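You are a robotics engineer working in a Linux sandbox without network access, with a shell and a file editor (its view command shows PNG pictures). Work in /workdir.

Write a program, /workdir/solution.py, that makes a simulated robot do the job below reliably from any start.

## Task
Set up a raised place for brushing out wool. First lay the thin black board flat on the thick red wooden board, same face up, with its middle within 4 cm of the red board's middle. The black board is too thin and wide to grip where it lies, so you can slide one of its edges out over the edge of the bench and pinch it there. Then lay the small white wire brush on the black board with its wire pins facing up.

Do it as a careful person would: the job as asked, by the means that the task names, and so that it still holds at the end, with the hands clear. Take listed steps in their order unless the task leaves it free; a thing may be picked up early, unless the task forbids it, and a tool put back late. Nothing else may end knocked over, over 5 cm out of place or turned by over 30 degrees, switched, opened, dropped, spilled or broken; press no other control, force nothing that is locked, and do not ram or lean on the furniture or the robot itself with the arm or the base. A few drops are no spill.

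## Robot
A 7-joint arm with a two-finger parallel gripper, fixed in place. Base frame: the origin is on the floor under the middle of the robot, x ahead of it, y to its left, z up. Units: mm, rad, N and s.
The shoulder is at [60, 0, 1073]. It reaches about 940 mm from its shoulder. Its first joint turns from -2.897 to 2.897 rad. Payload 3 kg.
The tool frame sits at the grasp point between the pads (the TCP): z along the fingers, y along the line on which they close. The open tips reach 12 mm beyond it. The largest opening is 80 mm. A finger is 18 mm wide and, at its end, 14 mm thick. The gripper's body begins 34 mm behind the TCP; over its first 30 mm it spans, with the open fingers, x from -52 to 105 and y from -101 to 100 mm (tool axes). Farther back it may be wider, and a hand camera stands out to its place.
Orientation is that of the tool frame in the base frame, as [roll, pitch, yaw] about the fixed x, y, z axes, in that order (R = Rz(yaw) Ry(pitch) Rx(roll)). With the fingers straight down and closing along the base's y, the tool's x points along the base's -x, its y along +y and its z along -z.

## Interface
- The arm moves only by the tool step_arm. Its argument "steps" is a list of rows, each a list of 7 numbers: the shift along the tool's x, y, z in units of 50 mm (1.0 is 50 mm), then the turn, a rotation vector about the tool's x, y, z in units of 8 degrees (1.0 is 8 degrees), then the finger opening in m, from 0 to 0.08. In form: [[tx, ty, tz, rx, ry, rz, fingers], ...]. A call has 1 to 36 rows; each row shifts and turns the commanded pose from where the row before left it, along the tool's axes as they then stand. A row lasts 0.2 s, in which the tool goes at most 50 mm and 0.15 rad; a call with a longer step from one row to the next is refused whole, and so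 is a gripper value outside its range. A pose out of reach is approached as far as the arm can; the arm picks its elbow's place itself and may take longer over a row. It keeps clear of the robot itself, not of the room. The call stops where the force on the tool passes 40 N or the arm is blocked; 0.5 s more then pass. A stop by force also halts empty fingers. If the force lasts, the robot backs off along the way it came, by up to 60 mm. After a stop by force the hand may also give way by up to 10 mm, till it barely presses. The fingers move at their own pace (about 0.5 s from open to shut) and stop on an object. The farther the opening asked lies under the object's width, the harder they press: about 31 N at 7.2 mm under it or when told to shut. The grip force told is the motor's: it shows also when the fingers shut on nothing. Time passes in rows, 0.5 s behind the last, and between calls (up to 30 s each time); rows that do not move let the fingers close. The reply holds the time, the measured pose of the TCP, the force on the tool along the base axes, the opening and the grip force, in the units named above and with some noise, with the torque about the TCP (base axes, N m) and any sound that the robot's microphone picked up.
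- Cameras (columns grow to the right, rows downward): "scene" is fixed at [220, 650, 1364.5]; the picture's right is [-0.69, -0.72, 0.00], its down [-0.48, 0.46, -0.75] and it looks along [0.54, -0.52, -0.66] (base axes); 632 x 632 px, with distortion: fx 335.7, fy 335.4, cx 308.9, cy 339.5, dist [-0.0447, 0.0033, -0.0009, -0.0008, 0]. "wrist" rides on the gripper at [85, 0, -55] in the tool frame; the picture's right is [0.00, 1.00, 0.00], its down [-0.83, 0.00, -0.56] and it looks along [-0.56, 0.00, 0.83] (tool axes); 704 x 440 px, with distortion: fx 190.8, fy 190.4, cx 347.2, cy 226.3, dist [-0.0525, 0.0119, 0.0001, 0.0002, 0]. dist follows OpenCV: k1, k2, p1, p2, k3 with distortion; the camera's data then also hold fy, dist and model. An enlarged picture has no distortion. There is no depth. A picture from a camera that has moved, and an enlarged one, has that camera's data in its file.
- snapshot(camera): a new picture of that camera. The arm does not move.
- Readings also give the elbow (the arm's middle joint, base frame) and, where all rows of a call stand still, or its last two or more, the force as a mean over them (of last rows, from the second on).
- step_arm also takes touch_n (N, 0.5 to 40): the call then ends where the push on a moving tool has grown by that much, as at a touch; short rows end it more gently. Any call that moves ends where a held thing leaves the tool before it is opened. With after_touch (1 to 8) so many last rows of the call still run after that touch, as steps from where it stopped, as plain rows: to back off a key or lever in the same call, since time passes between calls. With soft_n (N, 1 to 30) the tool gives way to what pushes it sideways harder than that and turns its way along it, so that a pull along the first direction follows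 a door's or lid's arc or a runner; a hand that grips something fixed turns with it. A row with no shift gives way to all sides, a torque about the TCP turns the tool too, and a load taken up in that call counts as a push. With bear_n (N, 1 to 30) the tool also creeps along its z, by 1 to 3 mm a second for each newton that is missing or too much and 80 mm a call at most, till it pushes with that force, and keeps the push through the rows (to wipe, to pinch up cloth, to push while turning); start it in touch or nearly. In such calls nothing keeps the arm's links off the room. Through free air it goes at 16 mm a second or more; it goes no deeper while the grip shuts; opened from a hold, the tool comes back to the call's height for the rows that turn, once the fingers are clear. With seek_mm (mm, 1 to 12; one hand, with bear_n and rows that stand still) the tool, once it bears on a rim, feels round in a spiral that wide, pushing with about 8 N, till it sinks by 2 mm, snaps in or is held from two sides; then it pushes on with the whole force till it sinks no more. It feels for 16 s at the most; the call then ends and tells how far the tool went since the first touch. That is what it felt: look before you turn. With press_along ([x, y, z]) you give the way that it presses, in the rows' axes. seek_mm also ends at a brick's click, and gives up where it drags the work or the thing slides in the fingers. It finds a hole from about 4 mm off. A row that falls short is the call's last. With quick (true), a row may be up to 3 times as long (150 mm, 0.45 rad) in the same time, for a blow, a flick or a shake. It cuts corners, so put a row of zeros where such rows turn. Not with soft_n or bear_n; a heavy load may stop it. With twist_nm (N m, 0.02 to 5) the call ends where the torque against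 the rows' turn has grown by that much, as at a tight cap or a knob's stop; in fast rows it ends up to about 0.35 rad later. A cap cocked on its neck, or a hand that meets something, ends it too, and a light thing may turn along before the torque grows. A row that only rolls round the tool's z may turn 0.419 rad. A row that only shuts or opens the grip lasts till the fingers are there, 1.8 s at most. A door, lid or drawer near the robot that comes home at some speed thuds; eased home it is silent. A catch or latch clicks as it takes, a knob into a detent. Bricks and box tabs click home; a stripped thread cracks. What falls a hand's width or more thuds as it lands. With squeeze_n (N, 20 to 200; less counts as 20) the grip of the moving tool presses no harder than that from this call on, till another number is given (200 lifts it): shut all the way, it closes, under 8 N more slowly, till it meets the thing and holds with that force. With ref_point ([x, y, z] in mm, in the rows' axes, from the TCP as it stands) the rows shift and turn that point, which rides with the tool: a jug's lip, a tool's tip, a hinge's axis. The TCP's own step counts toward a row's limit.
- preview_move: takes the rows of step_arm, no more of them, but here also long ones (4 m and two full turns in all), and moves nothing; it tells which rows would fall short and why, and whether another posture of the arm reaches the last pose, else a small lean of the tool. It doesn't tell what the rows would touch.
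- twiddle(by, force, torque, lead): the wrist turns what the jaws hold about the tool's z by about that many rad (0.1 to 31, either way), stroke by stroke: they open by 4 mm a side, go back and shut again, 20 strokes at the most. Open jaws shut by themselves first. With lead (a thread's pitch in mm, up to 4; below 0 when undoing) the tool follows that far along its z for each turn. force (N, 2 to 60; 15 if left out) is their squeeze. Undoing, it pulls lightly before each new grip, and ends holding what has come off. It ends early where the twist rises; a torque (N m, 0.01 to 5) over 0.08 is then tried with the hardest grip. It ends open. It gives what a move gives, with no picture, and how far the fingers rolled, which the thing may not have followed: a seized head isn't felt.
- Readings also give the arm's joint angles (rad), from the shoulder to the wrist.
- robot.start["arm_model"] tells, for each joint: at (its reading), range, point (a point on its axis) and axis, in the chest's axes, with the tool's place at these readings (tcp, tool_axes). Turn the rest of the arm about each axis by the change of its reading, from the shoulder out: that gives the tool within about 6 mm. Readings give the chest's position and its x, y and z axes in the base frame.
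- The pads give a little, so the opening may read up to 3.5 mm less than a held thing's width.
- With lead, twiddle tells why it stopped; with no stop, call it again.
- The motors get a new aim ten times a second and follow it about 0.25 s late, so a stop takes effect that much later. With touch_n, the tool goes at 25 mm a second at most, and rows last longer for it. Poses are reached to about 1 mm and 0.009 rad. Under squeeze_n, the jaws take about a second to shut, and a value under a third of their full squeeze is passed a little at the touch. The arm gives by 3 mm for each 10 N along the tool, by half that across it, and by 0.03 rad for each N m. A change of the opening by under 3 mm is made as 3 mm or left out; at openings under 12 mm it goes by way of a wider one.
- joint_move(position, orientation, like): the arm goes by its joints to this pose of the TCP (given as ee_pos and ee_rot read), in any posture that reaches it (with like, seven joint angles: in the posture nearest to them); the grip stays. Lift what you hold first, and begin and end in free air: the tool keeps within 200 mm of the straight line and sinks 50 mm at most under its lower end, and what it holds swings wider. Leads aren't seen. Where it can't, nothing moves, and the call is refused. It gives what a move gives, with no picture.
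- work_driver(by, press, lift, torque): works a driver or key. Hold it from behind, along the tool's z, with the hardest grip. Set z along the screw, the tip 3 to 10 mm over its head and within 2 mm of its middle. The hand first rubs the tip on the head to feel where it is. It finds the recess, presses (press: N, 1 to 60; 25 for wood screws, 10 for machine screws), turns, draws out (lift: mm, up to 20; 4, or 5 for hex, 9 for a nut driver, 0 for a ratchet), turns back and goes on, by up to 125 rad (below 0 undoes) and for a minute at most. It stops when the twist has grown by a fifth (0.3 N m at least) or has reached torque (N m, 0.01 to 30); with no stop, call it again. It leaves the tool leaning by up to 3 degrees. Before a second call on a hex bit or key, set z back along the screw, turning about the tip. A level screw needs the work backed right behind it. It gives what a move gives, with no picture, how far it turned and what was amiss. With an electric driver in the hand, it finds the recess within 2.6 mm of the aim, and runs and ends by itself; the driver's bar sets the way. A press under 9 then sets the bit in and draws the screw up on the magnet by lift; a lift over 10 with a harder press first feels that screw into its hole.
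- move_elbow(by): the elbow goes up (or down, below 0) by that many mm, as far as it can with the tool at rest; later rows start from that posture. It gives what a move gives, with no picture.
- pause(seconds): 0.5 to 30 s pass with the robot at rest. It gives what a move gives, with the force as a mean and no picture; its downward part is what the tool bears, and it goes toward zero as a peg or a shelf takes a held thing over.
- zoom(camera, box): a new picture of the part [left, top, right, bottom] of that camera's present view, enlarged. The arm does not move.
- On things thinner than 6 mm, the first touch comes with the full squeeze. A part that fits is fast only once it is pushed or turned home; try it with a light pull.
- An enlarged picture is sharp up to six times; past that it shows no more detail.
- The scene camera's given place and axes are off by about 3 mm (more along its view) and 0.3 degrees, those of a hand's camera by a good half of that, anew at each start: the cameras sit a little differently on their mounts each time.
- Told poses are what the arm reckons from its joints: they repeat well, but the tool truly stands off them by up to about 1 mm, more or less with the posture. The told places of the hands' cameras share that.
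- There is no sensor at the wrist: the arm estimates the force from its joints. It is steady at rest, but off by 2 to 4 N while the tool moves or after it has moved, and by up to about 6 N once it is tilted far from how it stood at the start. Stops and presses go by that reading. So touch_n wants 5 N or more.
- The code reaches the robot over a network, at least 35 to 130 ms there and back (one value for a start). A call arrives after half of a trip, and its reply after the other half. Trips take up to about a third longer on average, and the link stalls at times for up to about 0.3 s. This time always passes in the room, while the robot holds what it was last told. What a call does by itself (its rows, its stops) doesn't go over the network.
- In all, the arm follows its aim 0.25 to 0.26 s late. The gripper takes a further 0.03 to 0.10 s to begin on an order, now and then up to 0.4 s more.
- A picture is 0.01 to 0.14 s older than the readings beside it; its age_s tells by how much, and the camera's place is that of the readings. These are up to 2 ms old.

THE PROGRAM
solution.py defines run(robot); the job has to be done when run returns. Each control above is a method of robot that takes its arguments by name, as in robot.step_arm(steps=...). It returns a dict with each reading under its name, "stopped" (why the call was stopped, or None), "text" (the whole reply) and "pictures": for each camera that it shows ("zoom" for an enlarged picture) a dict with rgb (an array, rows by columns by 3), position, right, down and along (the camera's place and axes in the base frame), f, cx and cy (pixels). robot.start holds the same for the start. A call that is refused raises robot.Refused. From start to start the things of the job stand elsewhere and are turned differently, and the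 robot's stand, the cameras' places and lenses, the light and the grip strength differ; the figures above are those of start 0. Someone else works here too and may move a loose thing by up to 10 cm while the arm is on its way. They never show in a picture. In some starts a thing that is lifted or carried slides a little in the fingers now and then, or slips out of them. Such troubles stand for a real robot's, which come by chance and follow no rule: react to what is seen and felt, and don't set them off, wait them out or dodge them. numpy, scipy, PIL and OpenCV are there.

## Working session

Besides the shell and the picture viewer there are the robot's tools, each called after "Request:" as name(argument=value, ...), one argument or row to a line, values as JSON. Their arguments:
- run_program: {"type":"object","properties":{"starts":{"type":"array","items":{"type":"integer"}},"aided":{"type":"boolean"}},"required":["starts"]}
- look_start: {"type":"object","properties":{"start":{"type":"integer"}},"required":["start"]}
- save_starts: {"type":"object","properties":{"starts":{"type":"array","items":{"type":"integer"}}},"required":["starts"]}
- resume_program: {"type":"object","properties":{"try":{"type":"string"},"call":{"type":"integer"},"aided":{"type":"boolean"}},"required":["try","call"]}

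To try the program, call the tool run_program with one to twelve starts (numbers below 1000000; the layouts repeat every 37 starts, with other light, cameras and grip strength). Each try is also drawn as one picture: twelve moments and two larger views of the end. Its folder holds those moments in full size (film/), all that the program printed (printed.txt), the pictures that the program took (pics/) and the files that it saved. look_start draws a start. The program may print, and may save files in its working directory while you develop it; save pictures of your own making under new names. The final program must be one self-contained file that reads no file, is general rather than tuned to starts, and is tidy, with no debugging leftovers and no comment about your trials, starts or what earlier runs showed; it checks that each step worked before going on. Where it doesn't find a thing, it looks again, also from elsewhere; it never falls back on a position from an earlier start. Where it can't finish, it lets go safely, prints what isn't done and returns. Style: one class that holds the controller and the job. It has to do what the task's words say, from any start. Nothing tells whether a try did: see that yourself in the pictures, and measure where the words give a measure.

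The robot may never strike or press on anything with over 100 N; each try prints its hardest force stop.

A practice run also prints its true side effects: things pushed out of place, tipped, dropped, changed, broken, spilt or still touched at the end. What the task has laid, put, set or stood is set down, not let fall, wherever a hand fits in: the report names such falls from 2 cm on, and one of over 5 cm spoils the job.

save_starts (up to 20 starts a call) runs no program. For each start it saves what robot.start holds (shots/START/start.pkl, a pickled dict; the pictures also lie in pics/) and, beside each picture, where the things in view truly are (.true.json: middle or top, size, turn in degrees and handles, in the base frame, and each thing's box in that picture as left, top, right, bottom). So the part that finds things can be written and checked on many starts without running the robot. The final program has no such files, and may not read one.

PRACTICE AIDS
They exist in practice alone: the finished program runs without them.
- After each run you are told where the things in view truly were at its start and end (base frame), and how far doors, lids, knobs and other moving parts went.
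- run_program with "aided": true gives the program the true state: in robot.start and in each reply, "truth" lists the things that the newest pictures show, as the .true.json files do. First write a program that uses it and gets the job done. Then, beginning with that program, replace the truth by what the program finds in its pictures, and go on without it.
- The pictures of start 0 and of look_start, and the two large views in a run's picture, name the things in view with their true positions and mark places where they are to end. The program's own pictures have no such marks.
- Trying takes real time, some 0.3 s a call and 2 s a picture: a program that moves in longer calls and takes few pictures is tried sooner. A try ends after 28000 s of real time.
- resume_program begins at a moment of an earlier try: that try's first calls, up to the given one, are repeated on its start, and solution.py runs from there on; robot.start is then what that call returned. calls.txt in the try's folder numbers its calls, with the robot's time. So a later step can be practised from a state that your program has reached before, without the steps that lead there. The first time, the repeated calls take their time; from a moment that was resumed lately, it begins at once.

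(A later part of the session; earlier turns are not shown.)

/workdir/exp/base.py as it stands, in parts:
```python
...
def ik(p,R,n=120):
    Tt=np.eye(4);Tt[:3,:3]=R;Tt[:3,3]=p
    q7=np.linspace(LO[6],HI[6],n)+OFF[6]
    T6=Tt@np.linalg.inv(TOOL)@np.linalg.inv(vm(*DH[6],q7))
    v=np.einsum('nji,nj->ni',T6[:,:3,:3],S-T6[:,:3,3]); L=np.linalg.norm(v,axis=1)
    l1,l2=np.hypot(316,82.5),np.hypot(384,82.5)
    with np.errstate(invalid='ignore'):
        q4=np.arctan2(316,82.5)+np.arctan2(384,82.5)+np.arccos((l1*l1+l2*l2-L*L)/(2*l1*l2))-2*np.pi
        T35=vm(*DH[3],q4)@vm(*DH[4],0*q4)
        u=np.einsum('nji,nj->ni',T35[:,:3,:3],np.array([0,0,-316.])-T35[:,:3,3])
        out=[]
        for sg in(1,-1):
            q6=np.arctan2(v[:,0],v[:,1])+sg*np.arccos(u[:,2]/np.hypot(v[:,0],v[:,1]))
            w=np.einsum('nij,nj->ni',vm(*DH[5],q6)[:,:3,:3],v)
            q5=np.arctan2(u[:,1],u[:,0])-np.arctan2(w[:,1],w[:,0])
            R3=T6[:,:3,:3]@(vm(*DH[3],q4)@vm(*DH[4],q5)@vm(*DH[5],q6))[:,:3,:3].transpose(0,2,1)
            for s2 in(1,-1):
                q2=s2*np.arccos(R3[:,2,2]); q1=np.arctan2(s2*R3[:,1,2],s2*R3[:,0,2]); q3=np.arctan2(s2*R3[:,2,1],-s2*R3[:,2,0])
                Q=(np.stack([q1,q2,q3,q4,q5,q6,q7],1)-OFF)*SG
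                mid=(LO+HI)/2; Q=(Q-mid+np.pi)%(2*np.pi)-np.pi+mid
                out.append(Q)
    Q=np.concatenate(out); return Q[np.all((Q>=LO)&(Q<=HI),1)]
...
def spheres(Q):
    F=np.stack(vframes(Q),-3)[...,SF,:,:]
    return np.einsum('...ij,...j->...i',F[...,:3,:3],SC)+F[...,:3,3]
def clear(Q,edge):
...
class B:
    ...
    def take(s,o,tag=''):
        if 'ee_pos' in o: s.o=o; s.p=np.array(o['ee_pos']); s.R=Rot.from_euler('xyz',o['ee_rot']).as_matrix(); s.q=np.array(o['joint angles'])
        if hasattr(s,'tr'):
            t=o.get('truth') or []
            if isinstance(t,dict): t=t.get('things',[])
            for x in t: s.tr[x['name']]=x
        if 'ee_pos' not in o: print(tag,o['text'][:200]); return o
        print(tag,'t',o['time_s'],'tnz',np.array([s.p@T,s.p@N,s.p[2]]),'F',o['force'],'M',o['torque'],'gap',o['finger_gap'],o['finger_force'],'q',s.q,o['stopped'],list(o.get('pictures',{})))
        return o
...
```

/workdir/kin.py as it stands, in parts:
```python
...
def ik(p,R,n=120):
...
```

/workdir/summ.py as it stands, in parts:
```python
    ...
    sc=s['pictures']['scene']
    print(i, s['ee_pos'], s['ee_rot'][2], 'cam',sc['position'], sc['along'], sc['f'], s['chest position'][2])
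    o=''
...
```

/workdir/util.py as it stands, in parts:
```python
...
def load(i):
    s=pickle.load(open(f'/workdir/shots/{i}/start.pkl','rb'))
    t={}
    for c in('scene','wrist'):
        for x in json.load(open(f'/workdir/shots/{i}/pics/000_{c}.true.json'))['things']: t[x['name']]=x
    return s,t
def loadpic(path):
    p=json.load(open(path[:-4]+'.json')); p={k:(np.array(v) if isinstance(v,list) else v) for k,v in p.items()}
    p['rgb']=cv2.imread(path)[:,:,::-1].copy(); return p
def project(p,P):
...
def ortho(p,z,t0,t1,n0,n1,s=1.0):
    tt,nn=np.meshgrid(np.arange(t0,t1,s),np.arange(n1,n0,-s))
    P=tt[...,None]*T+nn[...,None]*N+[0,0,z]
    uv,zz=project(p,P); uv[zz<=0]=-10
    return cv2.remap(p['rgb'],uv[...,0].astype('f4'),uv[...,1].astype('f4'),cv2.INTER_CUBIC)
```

```bash
cd /workdir && cat > col.py <<'E'
from util import *
np.set_printoptions(linewidth=200,suppress=True,precision=2)
rows={}
for i in range(37):
    s,t=load(i); bl=np.array(t['black sorting board']['centre']); E=bl@N-100; tb=bl@T
    for c in('scene','wrist'):
        p=s['pictures'][c]
        for name,(t0,t1,n0,n1,z) in dict(black=(tb-140,tb+140,E+25,E+175,806),red=(tb-440,tb-200,E+45,E+215,818),wood=(tb-440,tb+140,E+245,E+275,800),floor=(tb-100,tb+300,E-80,E-30,800),handle=(tb-70,tb-15,E+336,E+344,812)).items():
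            tt,nn=np.meshgrid(np.linspace(t0,t1,30),np.linspace(n0,n1,15)); uv,zz=project(p,tt[...,None]*T+nn[...,None]*N+[0,0,z])
            H,W=p['rgb'].shape[:2]
            ok=(zz>0)&(uv[...,0]>0)&(uv[...,0]<W-1)&(uv[...,1]>0)&(uv[...,1]<(270 if c=='wrist' else H-1))
            if ok.mean()<.5: continue
            if name=='floor' and p['position']@N<E: continue
            v=p['rgb'][uv[ok][:,1].round().astype(int),uv[ok][:,0].round().astype(int)].astype(float)
            R,G,B=v.T; mx=v.max(1); sat=(R-B)/(mx+8); hue=(G-B)/np.maximum(R-B,8); red=(R+B-2*G)/(mx+8)
            rows.setdefault((name,c),[]).append([np.percentile(x,[10,50,90]) for x in(mx,sat,hue,(R-G)/(mx+8))])
for k,v in sorted(rows.items()):
    v=np.array(v); print(k,len(v))
    for j,nm in enumerate(('val','sat','hue','r-g')): print('    ',nm,'p10 min %.2f | med min %.2f med %.2f max %.2f | p90 max %.2f'%(v[:,j,0].min(),v[:,j,1].min(),np.median(v[:,j,1]),v[:,j,1].max(),v[:,j,2].max()))
E
python3 col.py
python3 - <<'E'
import sys; sys.path.insert(0,'/workdir')
from util import *
p=loadpic('/workdir/runs/005_start6/pics/004_wrist.png')
c=np.array([564,456,0.]); t,n=c@T,c@N
a=ortho(p,812,t-100,t+100,n-70,n+70,.25)[:,:,::-1].copy()
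for v in range(-100,100,10):
    cv2.line(a,(400+v*4,0),(400+v*4,15 if v%50 else 560),(0,255,0),1); cv2.line(a,(0,280+v*4),(15 if v%50 else 800,280+v*4),(0,255,0),1)
p=loadpic('/workdir/runs/005_start6/pics/007_zoom.png')
b=ortho(p,812,t-100,t+100,n-70,n+70,.25)[:,:,::-1].copy()
for v in range(-100,100,10):
    cv2.line(b,(400+v*4,0),(400+v*4,15 if v%50 else 560),(0,255,0),1); cv2.line(b,(0,280+v*4),(15 if v%50 else 800,280+v*4),(0,255,0),1)
cv2.imwrite('/tmp/m.png',np.hstack([a,b]))
E
```

```text
('black', 'scene') 37
     val p10 min 23.90 | med min 32.00 med 42.00 max 49.00 | p90 max 112.00
     sat p10 min -0.15 | med min -0.10 med 0.05 max 0.13 | p90 max 0.20
     hue p10 min -0.75 | med min -0.50 med 0.00 max 0.38 | p90 max 0.60
     r-g p10 min -0.06 | med min -0.03 med 0.05 max 0.09 | p90 max 0.13
('black', 'wrist') 26
     val p10 min 27.00 | med min 35.00 med 48.50 max 64.00 | p90 max 76.00
     sat p10 min -0.12 | med min -0.08 med 0.05 max 0.15 | p90 max 0.18
     hue p10 min -0.75 | med min -0.62 med 0.11 max 0.50 | p90 max 0.62
     r-g p10 min -0.06 | med min -0.04 med 0.04 max 0.09 | p90 max 0.12
('floor', 'scene') 21
     val p10 min 18.00 | med min 121.00 med 146.00 max 171.00 | p90 max 179.00
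     sat p10 min 0.05 | med min 0.23 med 0.31 max 0.39 | p90 max 0.40
     hue p10 min 0.25 | med min 0.38 med 0.45 max 0.53 | p90 max 0.57
     r-g p10 min 0.00 | med min 0.13 med 0.17 max 0.22 | p90 max 0.23
('floor', 'wrist') 5
     val p10 min 109.00 | med min 152.00 med 177.00 max 189.00 | p90 max 198.00
     sat p10 min 0.28 | med min 0.29 med 0.33 max 0.38 | p90 max 0.39
     hue p10 min 0.34 | med min 0.37 med 0.45 max 0.47 | p90 max 0.49
     r-g p10 min 0.14 | med min 0.15 med 0.19 max 0.20 | p90 max 0.21
('handle', 'scene') 37
     val p10 min 122.00 | med min 148.00 med 255.00 max 255.00 | p90 max 255.00
     sat p10 min -0.06 | med min -0.04 med 0.03 max 0.36 | p90 max 0.55
     hue p10 min -0.62 | med min -0.50 med 0.38 max 1.00 | p90 max 1.00
     r-g p10 min -0.04 | med min -0.03 med 0.00 max 0.18 | p90 max 0.27
('handle', 'wrist') 11
     val p10 min 204.00 | med min 221.00 med 255.00 max 255.00 | p90 max 255.00
     sat p10 min -0.03 | med min 0.00 med 0.03 max 0.10 | p90 max 0.29
     hue p10 min -0.75 | med min -0.12 med 0.38 max 0.90 | p90 max 1.00
     r-g p10 min -0.03 | med min -0.01 med 0.00 max 0.06 | p90 max 0.17
('red', 'scene') 37
     val p10 min 99.90 | med min 120.00 med 143.00 max 173.00 | p90 max 202.20
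     sat p10 min 0.18 | med min 0.36 med 0.65 max 0.74 | p90 max 0.79
     hue p10 min -0.19 | med min -0.05 med 0.03 max 0.10 | p90 max 0.19
     r-g p10 min 0.19 | med min 0.38 med 0.63 max 0.71 | p90 max 0.76
('red', 'wrist') 30
     val p10 min 101.00 | med min 119.00 med 161.50 max 209.00 | p90 max 241.00
     sat p10 min 0.26 | med min 0.48 med 0.67 max 0.74 | p90 max 0.81
     hue p10 min -0.02 | med min -0.01 med 0.03 max 0.12 | p90 max 0.22
     r-g p10 min 0.23 | med min 0.42 med 0.67 max 0.71 | p90 max 0.78
('wood', 'scene') 37
     val p10 min 115.00 | med min 139.00 med 168.00 max 190.00 | p90 max 220.00
     sat p10 min 0.41 | med min 0.52 med 0.64 max 0.72 | p90 max 0.77
     hue p10 min 0.04 | med min 0.43 med 0.48 max 0.51 | p90 max 0.55
     r-g p10 min 0.23 | med min 0.26 med 0.34 max 0.38 | p90 max 0.64
('wood', 'wrist') 23
     val p10 min 121.00 | med min 140.00 med 169.00 max 219.00 | p90 max 241.00
     sat p10 min 0.52 | med min 0.58 med 0.68 max 0.73 | p90 max 0.76
     hue p10 min 0.15 | med min 0.45 med 0.48 max 0.54 | p90 max 0.56
     r-g p10 min 0.26 | med min 0.30 med 0.35 max 0.39 | p90 max 0.59
```

View /tmp/m.png

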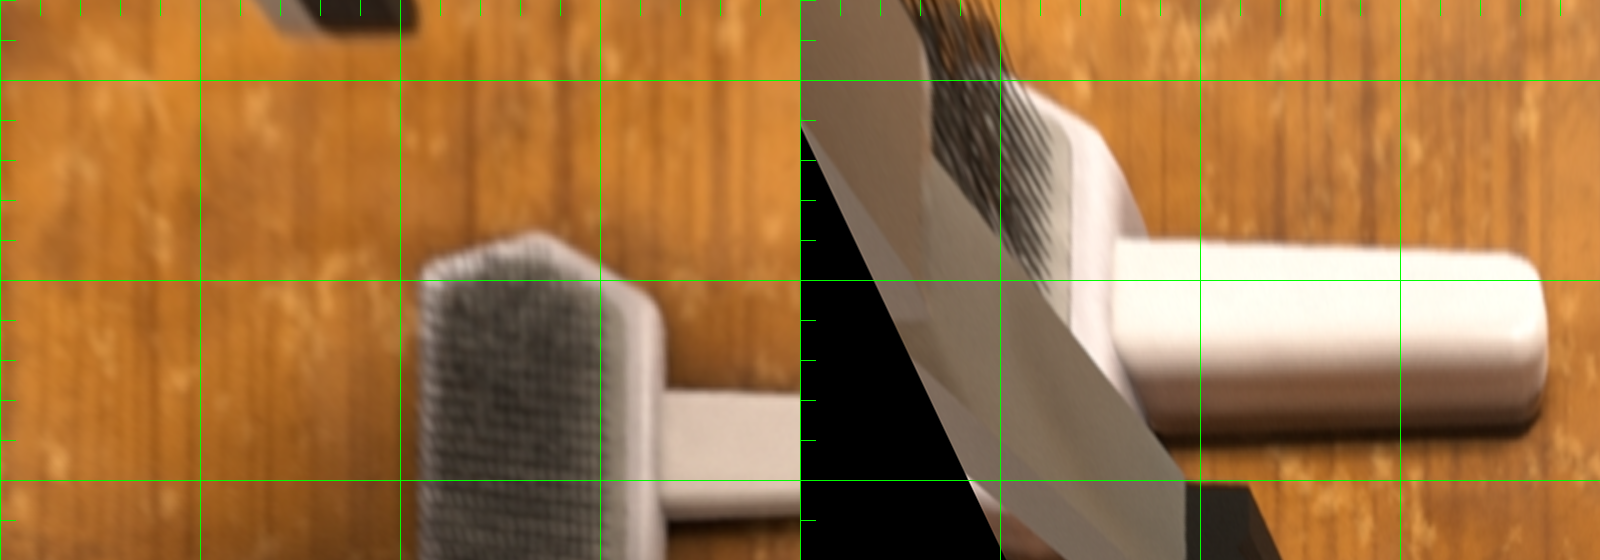

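```bash
cd /workdir && cat > an2.py <<'E'
from kin import *
UP=np.array([0,0,1.])
def leaned(x,a):
    z=-UP*np.cos(a)+x*np.sin(a); xx=x*np.cos(a)+UP*np.sin(a); return np.stack([xx,np.cross(z,xx),z],1)
for name,c in dict(a=(739,364),b=(774,329),c=(703,471),d=(774,400),e=(809,364),f=(774,471),g=(832,368),h=(810,507),i=(830,527),j=(845,542)).items():
    c=np.array([*c,0.]); o=f'{c[:2]} r={np.hypot(c[0]-60,c[1]):.0f} handle:'
    for x in(-T,T):
        Q=ik(c+UP*814,leaned(x,0)); o+=f' {Q[:,3].max():.2f}' if len(Q) else '  -  '
    o+='  head:'
    for a in(0,10,20,30,40,45,50):
        a=np.radians(a); p=c-54*T-N*(17+12*np.sin(a)+9*np.cos(a))+UP*(802+12*np.cos(a)+9*np.sin(a))
        Q=ik(p,leaned(N,a),240); o+=f' {Q[:,3].max():.2f}({Q[Q[:,3].argmax(),6]:.1f})' if len(Q) else '     -     '
    print(o)
E
python3 an2.py
python3 - <<'E'
import sys; sys.path.insert(0,'/workdir')
from util import *
# the box on the hand, from two zooms
p=loadpic('/workdir/runs/004_start0/pics/010_zoom.png')
im=p['rgb'][:,:,::-1].copy()
tcp=T*349.7+N*700.2+[0,0,813.6]
for x in(-32,-52):
  for y in(-20,20):
    for z in(-40,-50,-60,-70,-80,-90):
        uv,_=project(p,tcp-N*x+T*y*-1+[0,0,-z]); cv2.circle(im,tuple(int(v) for v in uv),2,(0,255,0) if z!=-60 else (0,0,255),-1)
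cv2.imwrite('/tmp/m.png',cv2.resize(im[100:330,120:320],None,fx=2.5,fy=2.5))
E
```

```text
[739. 364.] r=770 handle: 1.10 1.10  head: 1.39(-3.4) 1.58(-3.4) 1.72(-3.4) 1.82(-3.5) 1.88(-3.6) 1.89(-3.6) 1.90(-3.6)
[774. 329.] r=786 handle: 0.93 0.93  head: 1.30(-3.4) 1.51(-3.5) 1.66(-3.5) 1.76(-3.6) 1.82(-3.6) 1.83(-3.6) 1.84(-3.6)
[703. 471.] r=797 handle: 0.77 0.77  head: 1.15(-3.2) 1.39(-3.2) 1.56(-3.2) 1.68(-3.3) 1.74(-3.3) 1.75(-3.3) 1.76(-3.4)
[774. 400.] r=818 handle:  -    -    head: 1.00(-3.4) 1.29(-3.4) 1.47(-3.4) 1.59(-3.5) 1.66(-3.5) 1.68(-3.6) 1.69(-3.6)
[809. 364.] r=833 handle:  -    -    head: 0.86(-3.4) 1.20(-3.4) 1.40(-3.5) 1.52(-3.5) 1.60(-3.6) 1.62(-3.6) 1.63(-3.6)
[774. 471.] r=855 handle:  -    -    head:     -      0.94(-3.3) 1.21(-3.3) 1.37(-3.3) 1.46(-3.4) 1.48(-3.4) 1.48(-3.5)
[832. 368.] r=855 handle:  -    -    head:     -      1.00(-3.5) 1.25(-3.5) 1.40(-3.6) 1.48(-3.6) 1.50(-3.6) 1.51(-3.6)
[810. 507.] r=905 handle:  -    -    head:     -          -          -      0.96(-3.3) 1.11(-3.4) 1.14(-3.4) 1.16(-3.5)
[830. 527.] r=933 handle:  -    -    head:     -          -          -          -      0.79(-3.4) 0.85(-3.4) 0.88(-3.5)
[845. 542.] r=954 handle:  -    -    head:     -          -          -          -          -          -          -     
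```

View /tmp/m.png

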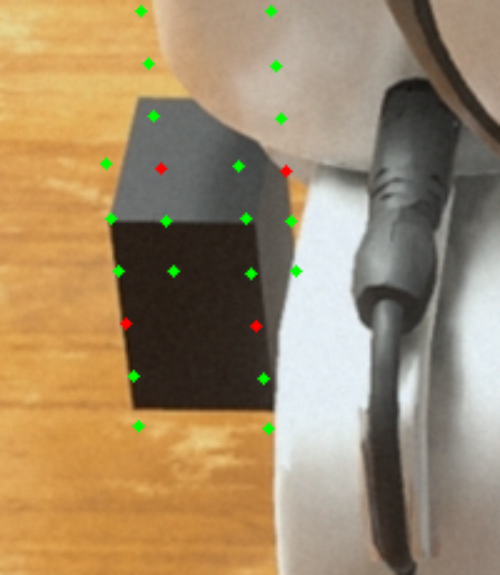

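```bash
cd /workdir && cat > main.py <<'E'
"""Lay the thin black board on the red board, then the wire brush on the black board.

Lengths are in mm and angles in rad, in the base frame. A thing's pose is the place of its
middle (xy), its heading (yaw) and the height of its underside (z).
"""
from itertools import product
from types import SimpleNamespace as Record

import cv2
import numpy as np
from scipy.spatial.transform import Rotation

UP = np.array([0.0, 0.0, 1.0])

# The things: half their length and width, their thickness and their outline (anticlockwise).
CORNERS = np.array([[1, 1], [-1, 1], [-1, -1], [1, -1]], float)
BLACK = Record(colour="black", half=np.array([150, 87.5]), thick=6, outline=CORNERS * [150, 87.5])
RED = Record(colour="red", half=np.array([130, 100.0]), thick=18, outline=CORNERS * [130, 100])
BRUSH = Record(colour="white", half=np.array([85, 54.0]), thick=12, outline=np.array(
    [[85, 11], [-23, 13.5], [-23, 38], [-54, 54], [-85, 40],
     [-85, -40], [-54, -54], [-23, -38], [-23, -13.5], [85, -11]], float))
PIN_FIELD = np.array([[-31, 33], [-54, 46], [-83, 36], [-83, -36], [-54, -46], [-31, -33]], float)
HANDLE_GRIP, HANDLE_WIDTH = -4.0, 26.0
HEAD_GRIP, HEAD_WIDTH = -54.0, 62.0

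# The hand, in tool axes.
TIP, FINGER_HALF_WIDTH, FINGER_THICK = 12.0, 9.0, 14.0
CAMERA = np.array([85.0, 0.0, -55.0])
HAND_CORNERS = np.array([[x, y, z] for x, half_y, z in (
    (9, 20, 12), (-9, 20, 12), (22, 100, -34), (-22, 100, -34), (32, 100, -48), (-32, 100, -48),
    (-52, 20, -44), (-52, 20, -80), (85, 15, -36), (105, 15, -50)) for y in (-half_y, half_y)], float)

# The arm: modified Denavit-Hartenberg rows (a, d, alpha) and how the readings map to their angles.
LINKS = [(0, 0, 0), (0, 0, -np.pi / 2), (0, 316, np.pi / 2), (82.5, 0, np.pi / 2),
         (-82.5, 384, -np.pi / 2), (0, 0, np.pi / 2), (88, 0, np.pi / 2)]
FLANGE = (0, 207, 0, 0.75 * np.pi)
JOINT_SIGN = np.array([1, 1, 1, -1, 1, -1, 1])
JOINT_ZERO = np.array([0, 0, 0, 0, 0, np.pi, np.pi / 4])
# Rows of balls that cover the arm: link, first and last centre, radius, count.
HULL = [(1, (0, 0, -60), (0, 0, 60), 62, 3), (2, (0, 0, -220), (0, 0, -70), 62, 3),
        (3, (0, 0, -60), (0, 0, 60), 62, 3), (4, (0, 0, -310), (0, 0, -210), 60, 3),
        (4, (0, 80, -200), (0, 80, -60), 30, 4), (4, (0, 60, 0), (0, 60, 0), 55, 1),
        (5, (0, 0, -30), (0, 0, 10), 52, 2), (6, (0, 0, -40), (0, 0, 80), 47, 4),
        (7, (0, -72, -68), (0, 72, -68), 34, 5), (7, (85, -15, -62), (85, 15, -62), 24, 2)]
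BALL_LINK = np.array([link for link, _, _, _, count in HULL for _ in range(count)])
BALL_RADIUS = np.array([radius for _, _, _, radius, count in HULL for _ in range(count)])
BALL_CENTRE = np.concatenate([np.linspace(a, b, count) for _, a, b, _, count in HULL])
# The robot's own stand, from the shoulder: its top plate and its mast.
PLATE_CENTRE, PLATE_HALF = np.array([-60, 50, -353]), np.array([163, 177, 20])
MAST = np.array([-220, 173])

OVERHANG = 46.0      # how far the black board is drawn out over the bench edge
PINCH_DEPTH = 17.0   # how far inside the corner's two edges it is pinched
SKIM = 2.2           # the gap under the fingertips while they push or grip
CENTRED = 8.0        # the black board is nudged until it lies this near the red board's middle
TOLERANCE = 40.0     # what the task allows there


def unit(angle):
    return np.array([np.cos(angle), np.sin(angle)])


def bearing(vector):
    return np.arctan2(vector[1], vector[0])


def turned(points, angle):
    """Points of the plane, turned about the origin."""
    return np.asarray(points, float) @ np.array([unit(angle), unit(angle + np.pi / 2)])


def wrap(angle, period=2 * np.pi):
    return (angle + period / 2) % period - period / 2


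def at(xy, z):
    """Points of the plane, set at a height."""
    xy = np.asarray(xy, float)
    return np.concatenate([xy, np.broadcast_to(z, xy.shape[:-1])[..., None]], -1)


def ramp(values, zero, one):
    return np.clip((values - zero) / (one - zero), 0, 1)


def hand_down(heading, lean=0.0):
    """Fingers down, the camera on the side of the heading; the fingers lean toward that side."""
    side = at(unit(heading), 0)
    x, z = side * np.cos(lean) + UP * np.sin(lean), side * np.sin(lean) - UP * np.cos(lean)
    return np.stack([x, np.cross(z, x), z], 1)


def hand_level(heading, side):
    """Fingers level along the heading, one above the other; the camera left (1) or right (-1)."""
    y, z = UP * side, at(unit(heading), 0)
    return np.stack([np.cross(y, z), y, z], 1)


def link_transform(a, d, alpha, angle):
    c, s, ca, sa = np.cos(angle), np.sin(angle), np.cos(alpha), np.sin(alpha)
    rows = [[c, -s, 0, a], [s * ca, c * ca, -sa, -d * sa], [s * sa, c * sa, ca, d * ca], [0, 0, 0, 1]]
    return np.stack([np.stack(np.broadcast_arrays(*row, c)[:4], -1) for row in rows], -2)


def depth_inside(thing, points):
    """How far points lie inside a thing's rectangle; below zero, outside it."""
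    return np.min(thing.kind.half - np.abs(turned(points - thing.xy, -thing.yaw)), axis=-1)


def outline_points(kind, spacing):
    """Points along a thing's outline, clear of its corners, and the outward normals there."""
    points, normals = [], []
    for a, b in zip(kind.outline, np.roll(kind.outline, -1, 0)):
        length = np.linalg.norm(b - a)
        along = (b - a) / length
        for distance in np.linspace(4, length - 4, max(2, int(length / spacing))):
            points.append(a + along * distance)
            normals.append([along[1], -along[0]])
    return np.array(points), np.array(normals)


class Job:
    """The controller of the arm, what finds things in its pictures, and the job itself."""

    def __init__(self, robot):
        self.robot = robot
        model = robot.start["arm_model"]
        self.low, self.high = np.array(model["range"]).T
        self.shoulder = np.array(robot.start["chest position"]) + model["point"][0]
        self.opening = 0.08
        self.read(robot.start, reached=False)
        self.bench = None    # height of the bench top
        self.inward = None   # direction across the bench edge, away from the robot
        self.edge = None     # where the edge lies along that direction
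        self.red = self.black = self.brush = None

    # ------------------------------------------------------------------ moving

    def read(self, reply, reached=True):
        """Takes in the readings of a reply; tells whether the tool is where it was sent."""
        self.position = np.array(reply["ee_pos"])
        self.axes = Rotation.from_euler("xyz", reply["ee_rot"]).as_matrix()
        self.joints = np.array(reply["joint angles"])
        self.gap = reply["finger_gap"]
        reached = (reached and not reply["stopped"] and np.linalg.norm(self.position - self.aim) < 4
                   and Rotation.from_matrix(self.axes.T @ self.aim_axes).magnitude() < 0.04)
        if not reached:
            self.aim, self.aim_axes = self.position, self.axes
        return reached

    def rows(self, position, axes, speed):
        """The rows of a straight, evenly turning move from the commanded pose."""
        shift = position - self.aim
        turn = Rotation.from_matrix(self.aim_axes.T @ axes).as_rotvec()
        count = int(max(np.linalg.norm(shift) / (0.2 * speed),
                        np.linalg.norm(turn) / min(0.14, speed / 1000))) + 1
        rows = []
        for done in np.arange(count) / count:
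            now = self.aim_axes @ Rotation.from_rotvec(turn * done).as_matrix()
            rows.append([*(shift @ now / count / 50).tolist(),
                         *(np.degrees(turn) / count / 8).tolist(), self.opening])
        return rows

    def move(self, position, axes=None, speed=200, touch=None):
        """Moves in a straight line, with touch only until the push grows by that force."""
        axes = self.aim_axes if axes is None else axes
        rows = self.rows(position, axes, speed)
        options = {} if touch is None else {"touch_n": touch}
        for first in range(0, len(rows), 36):
            reply = self.robot.step_arm(steps=rows[first:first + 36], **options)
            if reply["stopped"]:
                break
        self.aim, self.aim_axes = position, axes
        return self.read(reply)

    def swing(self, position, axes, like=None):
        """Goes by the joints to a pose in free air, in a roomy posture."""
        like = self.posture(position, axes)[0] if like is None else like
        if like is None:
            return False
        try:
            reply = self.robot.joint_move(position=position.tolist(), like=like.tolist(),
                                          orientation=Rotation.from_matrix(axes).as_euler("xyz").tolist())
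        except self.robot.Refused:
            return False
        self.aim, self.aim_axes = position, axes
        return self.read(reply)

    def set_fingers(self, opening):
        """Opens or shuts the fingers to so many mm and waits for them."""
        self.opening = opening / 1000
        self.read(self.robot.step_arm(steps=[[0, 0, 0, 0, 0, 0, self.opening]] * 3))

    def rise(self, height):
        """Brings the tool straight up to at least that height over the bench."""
        if self.aim[2] < self.bench + height - 5:
            self.move(at(self.aim[:2], self.bench + height))

    def travel(self, position, axes):
        """Takes the empty hand to a pose above the bench, turning it high up if it has to turn far."""
        if Rotation.from_matrix(self.aim_axes.T @ axes).magnitude() < 0.9:
            self.rise(min(position[2] - self.bench, 90))
            if self.move(position, axes):
                return True
        self.rise(170)
        above = self.within_reach(at(position[:2], max(position[2], self.bench + 170)), axes)
        return self.swing(above, axes) and (np.allclose(above, position) or self.move(position, axes))

    def feel_down(self, height):
        """Lowers the tool until it touches; tells how far above that height it did, or None."""
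        start = self.aim
        for _ in range(2):
            if self.move(at(start[:2], height - 6), speed=25, touch=6):
                return None
            if self.position[2] < height + 4:
                break
            self.move(self.aim + 4 * UP)
        else:
            return self.position[2] - 4 - height
        return self.position[2] - height

    # -------------------------------------------------------------- kinematics

    def balls(self, joints):
        """The centres of the balls that cover the arm, for any number of postures."""
        angles = joints * JOINT_SIGN + JOINT_ZERO
        frames = [np.eye(4)]
        for number, link in enumerate(LINKS):
            frames.append(frames[-1] @ link_transform(*link, angles[..., number]))
        frames = np.stack(frames[1:] + [frames[-1] @ link_transform(*FLANGE)], -3)[..., BALL_LINK, :, :]
        return self.shoulder + frames[..., :3, 3] + np.einsum("...ij,...j->...i", frames[..., :3, :3], BALL_CENTRE)

    def postures(self, position, axes):
        """Postures that reach a pose, solved in closed form for a range of last-joint angles."""
        tool = np.eye(4)
        tool[:3, :3], tool[:3, 3] = axes, position - self.shoulder
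        q7 = np.linspace(self.low[6], self.high[6], 160) + JOINT_ZERO[6]
        wrist = tool @ np.linalg.inv(link_transform(*LINKS[6], q7) @ link_transform(*FLANGE))
        back = -np.einsum("nji,nj->ni", wrist[:, :3, :3], wrist[:, :3, 3])
        upper, offset, fore = LINKS[2][1], LINKS[3][0], LINKS[4][1]
        a, b = np.hypot(upper, offset), np.hypot(fore, offset)
        found = []
        with np.errstate(invalid="ignore"):
            q4 = (np.arctan2(upper, offset) + np.arctan2(fore, offset) - 2 * np.pi
                  + np.arccos((a * a + b * b - np.sum(back ** 2, 1)) / (2 * a * b)))
            elbow = link_transform(*LINKS[3], q4)
            forearm = elbow @ link_transform(*LINKS[4], 0.0)
            due = np.einsum("nji,nj->ni", forearm[:, :3, :3], -upper * UP - forearm[:, :3, 3])
            for bend, flip in product((1, -1), repeat=2):
                q6 = np.arctan2(back[:, 0], back[:, 1]) + bend * np.arccos(due[:, 2] / np.hypot(*back.T[:2]))
                sixth = link_transform(*LINKS[5], q6)
                q5 = bearing(due.T) - bearing(np.einsum("nij,nj->in", sixth[:, :3, :3], back))
                rest = (elbow @ link_transform(*LINKS[4], q5) @ sixth)[:, :3, :3]
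                third = wrist[:, :3, :3] @ rest.transpose(0, 2, 1)
                q1 = np.arctan2(flip * third[:, 1, 2], flip * third[:, 0, 2])
                q2 = flip * np.arccos(third[:, 2, 2])
                q3 = np.arctan2(flip * third[:, 2, 1], -flip * third[:, 2, 0])
                found.append((np.stack([q1, q2, q3, q4, q5, q6, q7], 1) - JOINT_ZERO) * JOINT_SIGN)
            middle = (self.low + self.high) / 2
            found = middle + wrap(np.concatenate(found) - middle)
        return found[np.all((found > self.low) & (found < self.high), 1)]

    def room(self, joints):
        """The room that postures leave, in mm: to the bench, the stand, the arm and the joints' ends."""
        def outside(excess):
            return np.linalg.norm(np.maximum(excess, 0), axis=-1) + np.minimum(excess.max(-1), 0)

        balls = self.balls(joints)
        own = balls - self.shoulder
        plate = outside(np.abs(own - PLATE_CENTRE) - PLATE_HALF) - BALL_RADIUS
        mast = np.linalg.norm(own[..., :2] - MAST, axis=-1) - 30 - BALL_RADIUS
        trunk = np.linalg.norm(at(own[..., :2], np.maximum(own[..., 2], 0)), axis=-1) - 75 - BALL_RADIUS
        edge = -np.inf if self.edge is None else self.edge
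        across = np.zeros(balls.shape[:-1]) if self.edge is None else balls[..., :2] @ self.inward
        bench = outside(np.stack([edge - across, balls[..., 2] - self.bench], -1)) - BALL_RADIUS
        ends = 250 * np.minimum(joints - self.low, self.high - joints)
        straight = 150 * (joints[..., 3:4] - 0.55)
        return np.concatenate([plate, mast, trunk[..., BALL_LINK >= 4], bench[..., BALL_LINK < 7],
                               ends, straight], -1).min(-1)

    def posture(self, position, axes, near=None):
        """A roomy posture for a pose, near a given or else a relaxed one, and the room it leaves."""
        found = self.postures(position, axes)
        if near is None:
            near = np.array([bearing(position - self.shoulder), 0.4, 0, 2, 0, 1, -0.8])
        else:
            found = found[np.abs(found - near).max(1) < 1.3]
        if not len(found):
            return None, -np.inf
        room = self.room(found)
        best = np.argmax(np.minimum(room, 60) - 25 * np.linalg.norm(found - near, axis=1))
        return found[best], room[best]

    def within_reach(self, position, axes):
        """The nearest place on the line from the shoulder at which the arm holds these axes with ease."""
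        outward = at(unit(bearing(position - self.shoulder)), 0)
        sense = -1 if (position - self.shoulder) @ outward > 500 else 1
        for shift in range(0, 400, 20):
            if self.posture(position + sense * shift * outward, axes)[1] > 40:
                return position + sense * shift * outward
        return position

    # ------------------------------------------------------------------ seeing

    def picture(self, camera):
        return self.prepare(self.robot.snapshot(camera=camera)["pictures"][camera], camera)

    def prepare(self, picture, camera):
        """Adds colour maps to a picture: 1 where a colour is, -1 where not, 0 where the robot hides it."""
        view = Record(**picture)
        r, g, b = np.moveaxis(cv2.GaussianBlur(view.rgb.astype(np.float32), (0, 0), 0.6), -1, 0)
        view.value = np.maximum(np.maximum(r, g), b)
        saturation = (r - b) / (view.value + 8)
        yellowness = (g - b) / np.maximum(r - b, 8)
        view.seen = self.unhidden(view, camera)
        maps = {"red": ramp(yellowness, 0.34, 0.2) * ramp((r - g) / (view.value + 8), 0.13, 0.22),
                "black": ramp(view.value, 125, 85) * ramp(saturation, 0.38, 0.2),
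                "white": ramp(view.value, 95, 135) * ramp(saturation, 0.44, 0.24) * ramp(r - g, 55, 35),
                "wood": ramp(saturation, 0.38, 0.52) * ramp(yellowness, 0.2, 0.34)}
        view.maps = {name: (2 * share - 1) * view.seen for name, share in maps.items()}
        return view

    def unhidden(self, view, camera):
        """1 for the pixels that the robot itself does not cover."""
        seen = np.ones(view.rgb.shape[:2], np.float32)
        if camera == "wrist":
            for side, (thick, front, back) in product((1, -1), ((17, 14, -10), (30, -8, -36))):
                box = np.array(list(product((-13, 13), side * (self.gap / 2 + np.array([-3, thick])), (front, back))))
                pixels = self.project(view, self.position + box @ self.axes.T)
                cv2.fillConvexPoly(seen, cv2.convexHull(pixels.astype(np.int32)), 0)
            seen[int(self.project(view, self.position + self.axes @ [25, 0, -33])[1]):] = 0
        else:
            balls = self.balls(self.joints)
            depths = (balls - view.position) @ view.along
            for pixel, depth, radius in zip(self.project(view, balls), depths, BALL_RADIUS):
                if depth > radius:
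                    cv2.circle(seen, pixel.astype(int).tolist(), int(view.f * (radius + 12) / depth), 0, -1)
        return seen

    @staticmethod
    def project(view, points):
        """The pixels of points; far off the picture for those that the camera cannot face."""
        offset = points - view.position
        depth = np.maximum(offset @ view.along, 1e-3)
        x, y = offset @ view.right / depth, offset @ view.down / depth
        facing = x * x + y * y < 7
        x, y = np.where(facing, x, 0), np.where(facing, y, 0)
        k1, k2, p1, p2, k3 = getattr(view, "dist", np.zeros(5))
        square = x * x + y * y
        gain = 1 + square * (k1 + square * (k2 + square * k3))
        u = view.cx + view.f * (x * gain + 2 * p1 * x * y + p2 * (square + 2 * x * x))
        v = view.cy + getattr(view, "fy", view.f) * (y * gain + p1 * (square + 2 * y * y) + 2 * p2 * x * y)
        return np.where(facing[..., None], np.stack([u, v], -1), -1000)

    def sample(self, view, image, points):
        """An image's values at a two-dimensional array of points; 0 off the picture."""
        return cv2.remap(image, self.project(view, points).astype(np.float32), None, cv2.INTER_LINEAR)

    @staticmethod
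    def grid(centre, reach, step):
        ticks = np.arange(-round(reach / step), round(reach / step) + 1) * step
        return centre + np.stack(np.meshgrid(ticks, ticks), -1)

    def evidence(self, view, kind):
        """The colour map of a thing, with what may lie on top of it left open."""
        cover = {"red": "black", "black": "white"}.get(kind.colour)
        image = view.maps[kind.colour]
        return image if cover is None else np.where(view.maps[cover] > 0, np.maximum(image, 0), image)

    def match(self, view, kind, heights, centre, reach):
        """The best rough pose of a thing: most of its colour inside its outline, least around it."""
        step = 4.0 if kind is BRUSH else 8.0
        size = int(np.linalg.norm(kind.outline, axis=1).max() / step) + 5
        places = self.grid(centre, reach + size * step, step)
        image = self.evidence(view, kind)
        tops = [self.sample(view, image, at(places, z + kind.thick)) for z in heights]
        best = Record(score=-np.inf)
        for yaw in np.radians(np.arange(0, 360 if kind is BRUSH else 180, 7.5)):
            def filled(outline):
                corners = np.round(16 * (turned(outline, yaw) / step + size)).astype(np.int32)
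                return cv2.fillPoly(np.zeros((2 * size + 1,) * 2, np.float32), [corners], 1, shift=4)

            body = filled(kind.outline)
            around = cv2.dilate(body, np.ones((7, 7))) - body
            if kind is BRUSH:
                body = body - filled(PIN_FIELD)
            for z, top in zip(heights, tops):
                scores = cv2.matchTemplate(top, body / body.sum() - around / around.sum(), cv2.TM_CCORR)
                _, score, _, (column, row) = cv2.minMaxLoc(scores)
                if score > best.score:
                    best = Record(kind=kind, xy=places[row + size, column + size], yaw=yaw, z=z, score=score)
        return best

    def fit(self, view, thing, free_height=False):
        """A thing's pose, fitted to the ends of its colour near a rough one; None if they do not fit."""
        kind, xy, yaw, z = thing.kind, thing.xy, thing.yaw, thing.z
        image = self.evidence(view, kind)
        local, local_normals = outline_points(kind, 3.0)
        across = np.linspace(-1, 1, 21)
        for reach in (8, 6, 4, 4, 4) if kind is BRUSH else (20, 14, 9, 6, 6, 6):
            points, normals = xy + turned(local, yaw), turned(local_normals, yaw)
            away = np.sum(normals * (points - view.position[:2]), 1)
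            heights = z + np.where(away > 0, kind.thick, kind.thick / 2 if kind is BRUSH else 0)
            pixel = 1 / np.maximum(1e-3, np.linalg.norm(
                self.project(view, at(points + normals, heights)) - self.project(view, at(points, heights)), axis=1))
            span = np.maximum(reach, 2.5 * pixel)
            lines = at(points[:, None] + (span[:, None] * across)[..., None] * normals[:, None], heights[:, None])
            values = self.sample(view, image, lines)
            visible = self.sample(view, view.seen, lines).min(1) > 0.99
            crisp = visible & (values[:, :2].mean(1) > 0.5) & (values[:, -2:].mean(1) < -0.5)
            if crisp.sum() < 20:
                return None
            offsets = span * (values[:, 1:] + values[:, :-1]).mean(1) / 2
            slopes = np.column_stack([normals, np.sum(normals * turned(points - xy, np.pi / 2), 1) / 100,
                                      free_height * away / (view.position[2] - heights)])
            weights = crisp * 1.0
            for _ in range(6):
                information = slopes.T @ (slopes * weights[:, None]) + 0.05 * np.eye(4)
                change = np.linalg.solve(information, slopes.T @ (weights * offsets))
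                misfit = (offsets - slopes @ change) / np.maximum(1.5, 0.7 * pixel)
                weights = crisp / (1 + misfit ** 2)
            xy, yaw, z = xy + change[:2], yaw + change[2] / 100, z + change[3]
        agreeing = crisp & (np.abs(misfit) < 1.6)
        support = np.linalg.eigvalsh(normals[agreeing].T @ normals[agreeing])[0]
        if support < 3 or agreeing.sum() < 0.6 * crisp.sum():
            return None
        return Record(kind=kind, xy=xy, yaw=yaw, z=z, share=agreeing.sum() / visible.sum(),
                      in_view=visible.mean(), support=support)

    def find(self, view, kind, heights, centre, reach, free_height=False):
        """Finds a thing at one of these heights, within reach of a place; None if it is not seen."""
        rough = self.match(view, kind, heights, centre, reach)
        return self.fit(view, rough, free_height) if rough.score > 0.8 else None

    def find_edge(self, view):
        """The bench edge: the straight end of the wood between the boards and the robot."""
        middle = (self.red.xy + self.black.xy) / 2
        depths, lengths = np.arange(-450.0, 0.0, 3), np.arange(-420.0, 420.0, 6)

        def wood(angle, origin, depths):
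            places = origin + turned(np.stack(np.meshgrid(depths, lengths), -1), angle)
            return self.sample(view, view.maps["wood"], at(places, self.bench))

        def best_line(angle):
            profile = wood(angle, middle, depths).mean(0)
            steps = np.convolve(profile, [0.5, 0.5, -0.2, -0.2, -0.2, -0.2, -0.2], "valid")
            return steps.max(), angle, depths[np.argmax(steps) + 5]

        outward = bearing(middle - self.shoulder[:2])
        score, angle, depth = max(best_line(outward + turn) for turn in np.radians(np.arange(-70, 70, 0.7)))
        origin = middle + depth * unit(angle)
        for reach in (9.0, 6.0, 6.0):
            values = wood(angle, origin, np.linspace(-reach, reach, 21))
            crisp = (values[:, -2:].mean(1) > 0.5) & (values[:, :2].mean(1) < -0.5) & np.all(values != 0, 1)
            if score < 0.6 or crisp.sum() < 30:
                return False
            offsets, weights = -reach * values.mean(1), crisp * 1.0
            for _ in range(5):
                line = np.polyfit(lengths, offsets, 1, w=weights)
                weights = crisp / np.hypot(1, offsets - np.polyval(line, lengths))
            origin, angle = origin + line[1] * unit(angle), angle - line[0]
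        self.inward, self.edge = unit(angle), origin @ unit(angle)
        return True

    def is_bare(self, view, places, height):
        """Whether these places show the bare bench."""
        return np.mean(self.sample(view, view.maps["wood"], at(places.reshape(1, -1, 2), height)) < -0.5) < 0.05

    def pins_up(self, view, brush):
        """Whether the head shows its dark field of pins rather than its white back."""
        def brightness(middle, reach, height):
            places = brush.xy + turned(self.grid(np.array(middle), reach, 2.0), brush.yaw)
            return np.median(self.sample(view, view.value, at(places, brush.z + height)))

        return brightness([HEAD_GRIP, 0], 14, 20) < 0.8 * brightness([15, 0], 6, BRUSH.thick)

    def look_from(self, place, height=290, tilt=0.35):
        """A picture by the hand camera from above a place, or from as near to there as the arm gets."""
        outward = bearing(place - self.shoulder[:2]) if self.edge is None else bearing(self.inward)
        axes = hand_down(outward + np.pi, tilt)
        self.opening = 0.08
        self.travel(self.within_reach(at(place, self.bench + height) - axes @ CAMERA, axes), axes)
        return self.picture("wrist")

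    def lookouts(self, place):
        """A place to look from, followed by others around it."""
        return [place] + [place + 130 * unit(angle) for angle in np.radians([0, 90, 180, 270])]

    # ----------------------------------------------------------- finding things

    def spot_red(self):
        """Finds the red board, and by its size the height of the bench, turning the arm if need be."""
        views = [self.prepare(self.robot.start["pictures"][camera], camera) for camera in ("wrist", "scene")]
        level = self.position[2]
        heights = np.arange(level - 420, level - 120, 30)
        for turn in (0.8, -0.8, 0.0, 1.6, -1.6, None):
            found = [self.find(view, RED, heights, self.shoulder[:2], 900, free_height=True) for view in views]
            found = [red for red in found if red and red.share > 0.6 and red.in_view > 0.6]
            if found:
                self.red, self.bench = found[0], found[0].z
                return True
            if turn is not None:
                self.move(at(self.shoulder[:2] + 460 * unit(turn / 2 + bearing(self.aim - self.shoulder) / 2), level))
                self.move(at(self.shoulder[:2] + 460 * unit(turn), level), hand_down(turn + np.pi))
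                views = [self.picture("wrist"), self.picture("scene")]
        return False

    def survey(self):
        """Finds both boards and the bench's height and edge."""
        if not self.spot_red():
            return False
        place = self.red.xy
        for number in range(7):
            view = self.look_from(self.lookouts(place)[max(0, number - 2)])
            red = self.find(view, RED, self.bench + np.array([-25, 0, 25]), self.red.xy, 200, free_height=True)
            if not red:
                continue
            self.red, self.bench = red, red.z
            self.black = self.find(view, BLACK, [self.bench, self.bench + RED.thick], red.xy, 700)
            if self.black:
                place = (self.red.xy + self.black.xy) / 2
                if self.black.in_view > 0.8 and self.find_edge(view):
                    return True
        return False

    def look_at_boards(self):
        """Measures both boards anew from above."""
        for place in self.lookouts((self.red.xy + self.black.xy) / 2):
            view = self.look_from(place)
            if self.see_boards(view):
                return view
        return None

    def see_boards(self, view):
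        """Takes both boards' poses from a picture, if it shows them well enough."""
        black = self.find(view, BLACK, [self.bench, self.bench + RED.thick], self.black.xy, 450, free_height=True)
        if not black or black.in_view < 0.7:
            return False
        red = self.fit(view, self.red) or self.find(view, RED, [self.bench], self.red.xy, 250)
        if red:
            self.red = red
        elif depth_inside(self.red, black.xy) < 0:
            return False
        corners = black.xy + turned(outline_points(BLACK, 10)[0], black.yaw)
        lift = black.z - self.bench
        if depth_inside(self.red, corners).max() < 0:
            black.lies, black.z = "on the bench", self.bench
        elif depth_inside(self.red, black.xy) > 0:
            black.lies, black.z = "on the red board", self.bench + RED.thick
        else:
            black.lies, black.z = "leaning", self.bench + RED.thick / 2
        self.black = self.fit(view, black) or black
        self.black.lies, self.black.lift = black.lies, lift
        return True

    def see_brush(self, view, centre, reach):
        """The brush in a picture, on the bench or on the black board; None if it is not seen."""
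        found = []
        for z in (self.bench, self.black.z + BLACK.thick):
            brush = self.find(view, BRUSH, [z], centre, reach)
            if brush and brush.share > 0.4 and brush.in_view > 0.6:
                brush.on_board = depth_inside(self.black, brush.xy + turned([-35, 0], brush.yaw)) > 0
                if brush.on_board == (z > self.bench):
                    found.append(brush)
        return max(found, key=lambda brush: brush.share, default=None)

    def look_for_brush(self, view):
        """Finds the brush in this picture, or else in others, and tells which picture showed it."""
        behind = self.red.xy + 130 * self.inward
        along = turned(self.inward, np.pi / 2)
        places = [None, behind - 200 * along, behind + 200 * along, behind - 450 * along, behind]
        for place in places:
            if place is not None:
                view = self.look_from(place, 260, 0.0)
            self.brush = self.see_brush(view, view.position[:2], 550)
            if self.brush:
                return view
        return None

    # --------------------------------------------------------- the black board

    @staticmethod
    def facing(board, direction):
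        """The board's axis nearest to a direction: its heading, and the half sizes along and across it."""
        quarter = round(wrap(bearing(direction) - board.yaw) / (np.pi / 2))
        return board.yaw + quarter * np.pi / 2, *np.roll(board.kind.half, quarter)

    def hand_for_pushing(self, heading, place):
        """Fingers down and side by side across the heading, with the camera nearer to the robot."""
        return hand_down(heading + np.pi * (unit(heading) @ (place - self.shoulder[:2]) > 0))

    def shove(self, board, direction, goal, goal_heading, floor, bare):
        """Sets both fingertips behind a side of a board and slides it to a goal, turned to a heading.

        The tips skim the floor; if that is the bare bench, they first feel for it.
        """
        heading, depth, _ = self.facing(board, direction)
        start = board.xy - (depth + FINGER_HALF_WIDTH + 10) * unit(heading)
        end = goal - (depth + FINGER_HALF_WIDTH) * unit(goal_heading)
        axes = self.hand_for_pushing(heading, start)
        self.opening = 0.08
        if not self.travel(at(start, floor + 80), axes):
            return
        view = self.picture("wrist")
        check = self.fit(view, board)
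        if check and np.linalg.norm(check.xy - board.xy) > 8:
            return
        self.move(at(start, floor + TIP + 28))
        if bare:
            error = self.feel_down(floor + TIP)
            if error is None or abs(error) > 5:
                return
            self.bench = floor = floor + error
        if not self.move(at(start, floor + TIP + SKIM), speed=25, touch=None if bare else 8):
            return
        end_axes = Rotation.from_rotvec(UP * wrap(goal_heading - heading)).as_matrix() @ axes
        self.move(at(end, floor + TIP + SKIM), end_axes, speed=45)
        self.move(self.aim - at(5 * unit(goal_heading), 0), speed=45)

    def slide_out(self):
        """Draws the black board by its far side till its near side juts out over the bench edge."""
        black = self.black
        _, depth, _ = self.facing(black, -self.inward)
        goal = black.xy + (self.edge - OVERHANG + depth - black.xy @ self.inward) * self.inward
        self.shove(black, -self.inward, goal, bearing(-self.inward), self.bench, bare=True)

    def plan_carry(self):
        """Chooses the corner to pinch and where to set the board down; None if no corner juts out."""
        black, red, plans = self.black, self.red, []
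        heading, depth, breadth = self.facing(black, self.inward)
        for side, slant, turn, short in product((1, -1), np.radians([25, 35, 45, 55]),
                                                np.radians([0, 10, 20, 30]), (0, 25, 50, 75)):
            corner = turned([PINCH_DEPTH - depth, side * (PINCH_DEPTH - breadth)], heading)
            pick_axes = hand_level(heading + side * slant, side)
            put_axes = hand_level(heading + side * (slant - turn), side)
            pick = black.xy + corner
            if pick @ self.inward + self.hand_front(pick_axes) > self.edge - 5:
                continue
            corner = turned(corner, -side * turn)
            put = red.xy + corner + short * turned(self.inward, -side * np.pi / 2)
            put += min(0, self.edge - 7 - self.hand_front(put_axes) - put @ self.inward) * self.inward
            margin = depth_inside(red, put - corner)
            merit = min(margin, 42) - 0.12 * short - 12 * turn - 3 * abs(slant - 0.6)
            plans.append(Record(merit=merit, margin=margin, side=side, pick_axes=pick_axes, put_axes=put_axes,
                                pick=at(pick, self.bench + BLACK.thick / 2 + 0.5), middle=put - corner,
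                                put=at(put, self.bench + RED.thick + BLACK.thick / 2),
                                yaw=black.yaw - side * turn))
        best = None
        for plan in sorted(plans, key=lambda plan: -plan.merit):
            if plan.margin < 15 or best and plan.merit < best.merit:
                continue
            plan.posture, room = self.posture(plan.pick, plan.pick_axes)
            posture = plan.posture
            for share in (0.0, 0.35, 0.7, 1.0):
                if room > 20:
                    posture, more = self.posture(plan.pick + share * (plan.put - plan.pick), plan.put_axes, posture)
                    room = min(room, more)
            plan.merit -= max(0, 50 - room)
            if room > 20 and (best is None or plan.merit > best.merit):
                best = plan
        return best

    def hand_front(self, axes):
        """How far the hand reaches beyond the TCP toward the bench."""
        return np.max((HAND_CORNERS @ axes.T)[:, :2] @ self.inward)

    def holds(self, width):
        return abs(self.gap - width) < max(2.5, 0.15 * width)

    def carry(self, plan):
        """Pinches the jutting corner, carries the board low over the red one and sets it down on it."""
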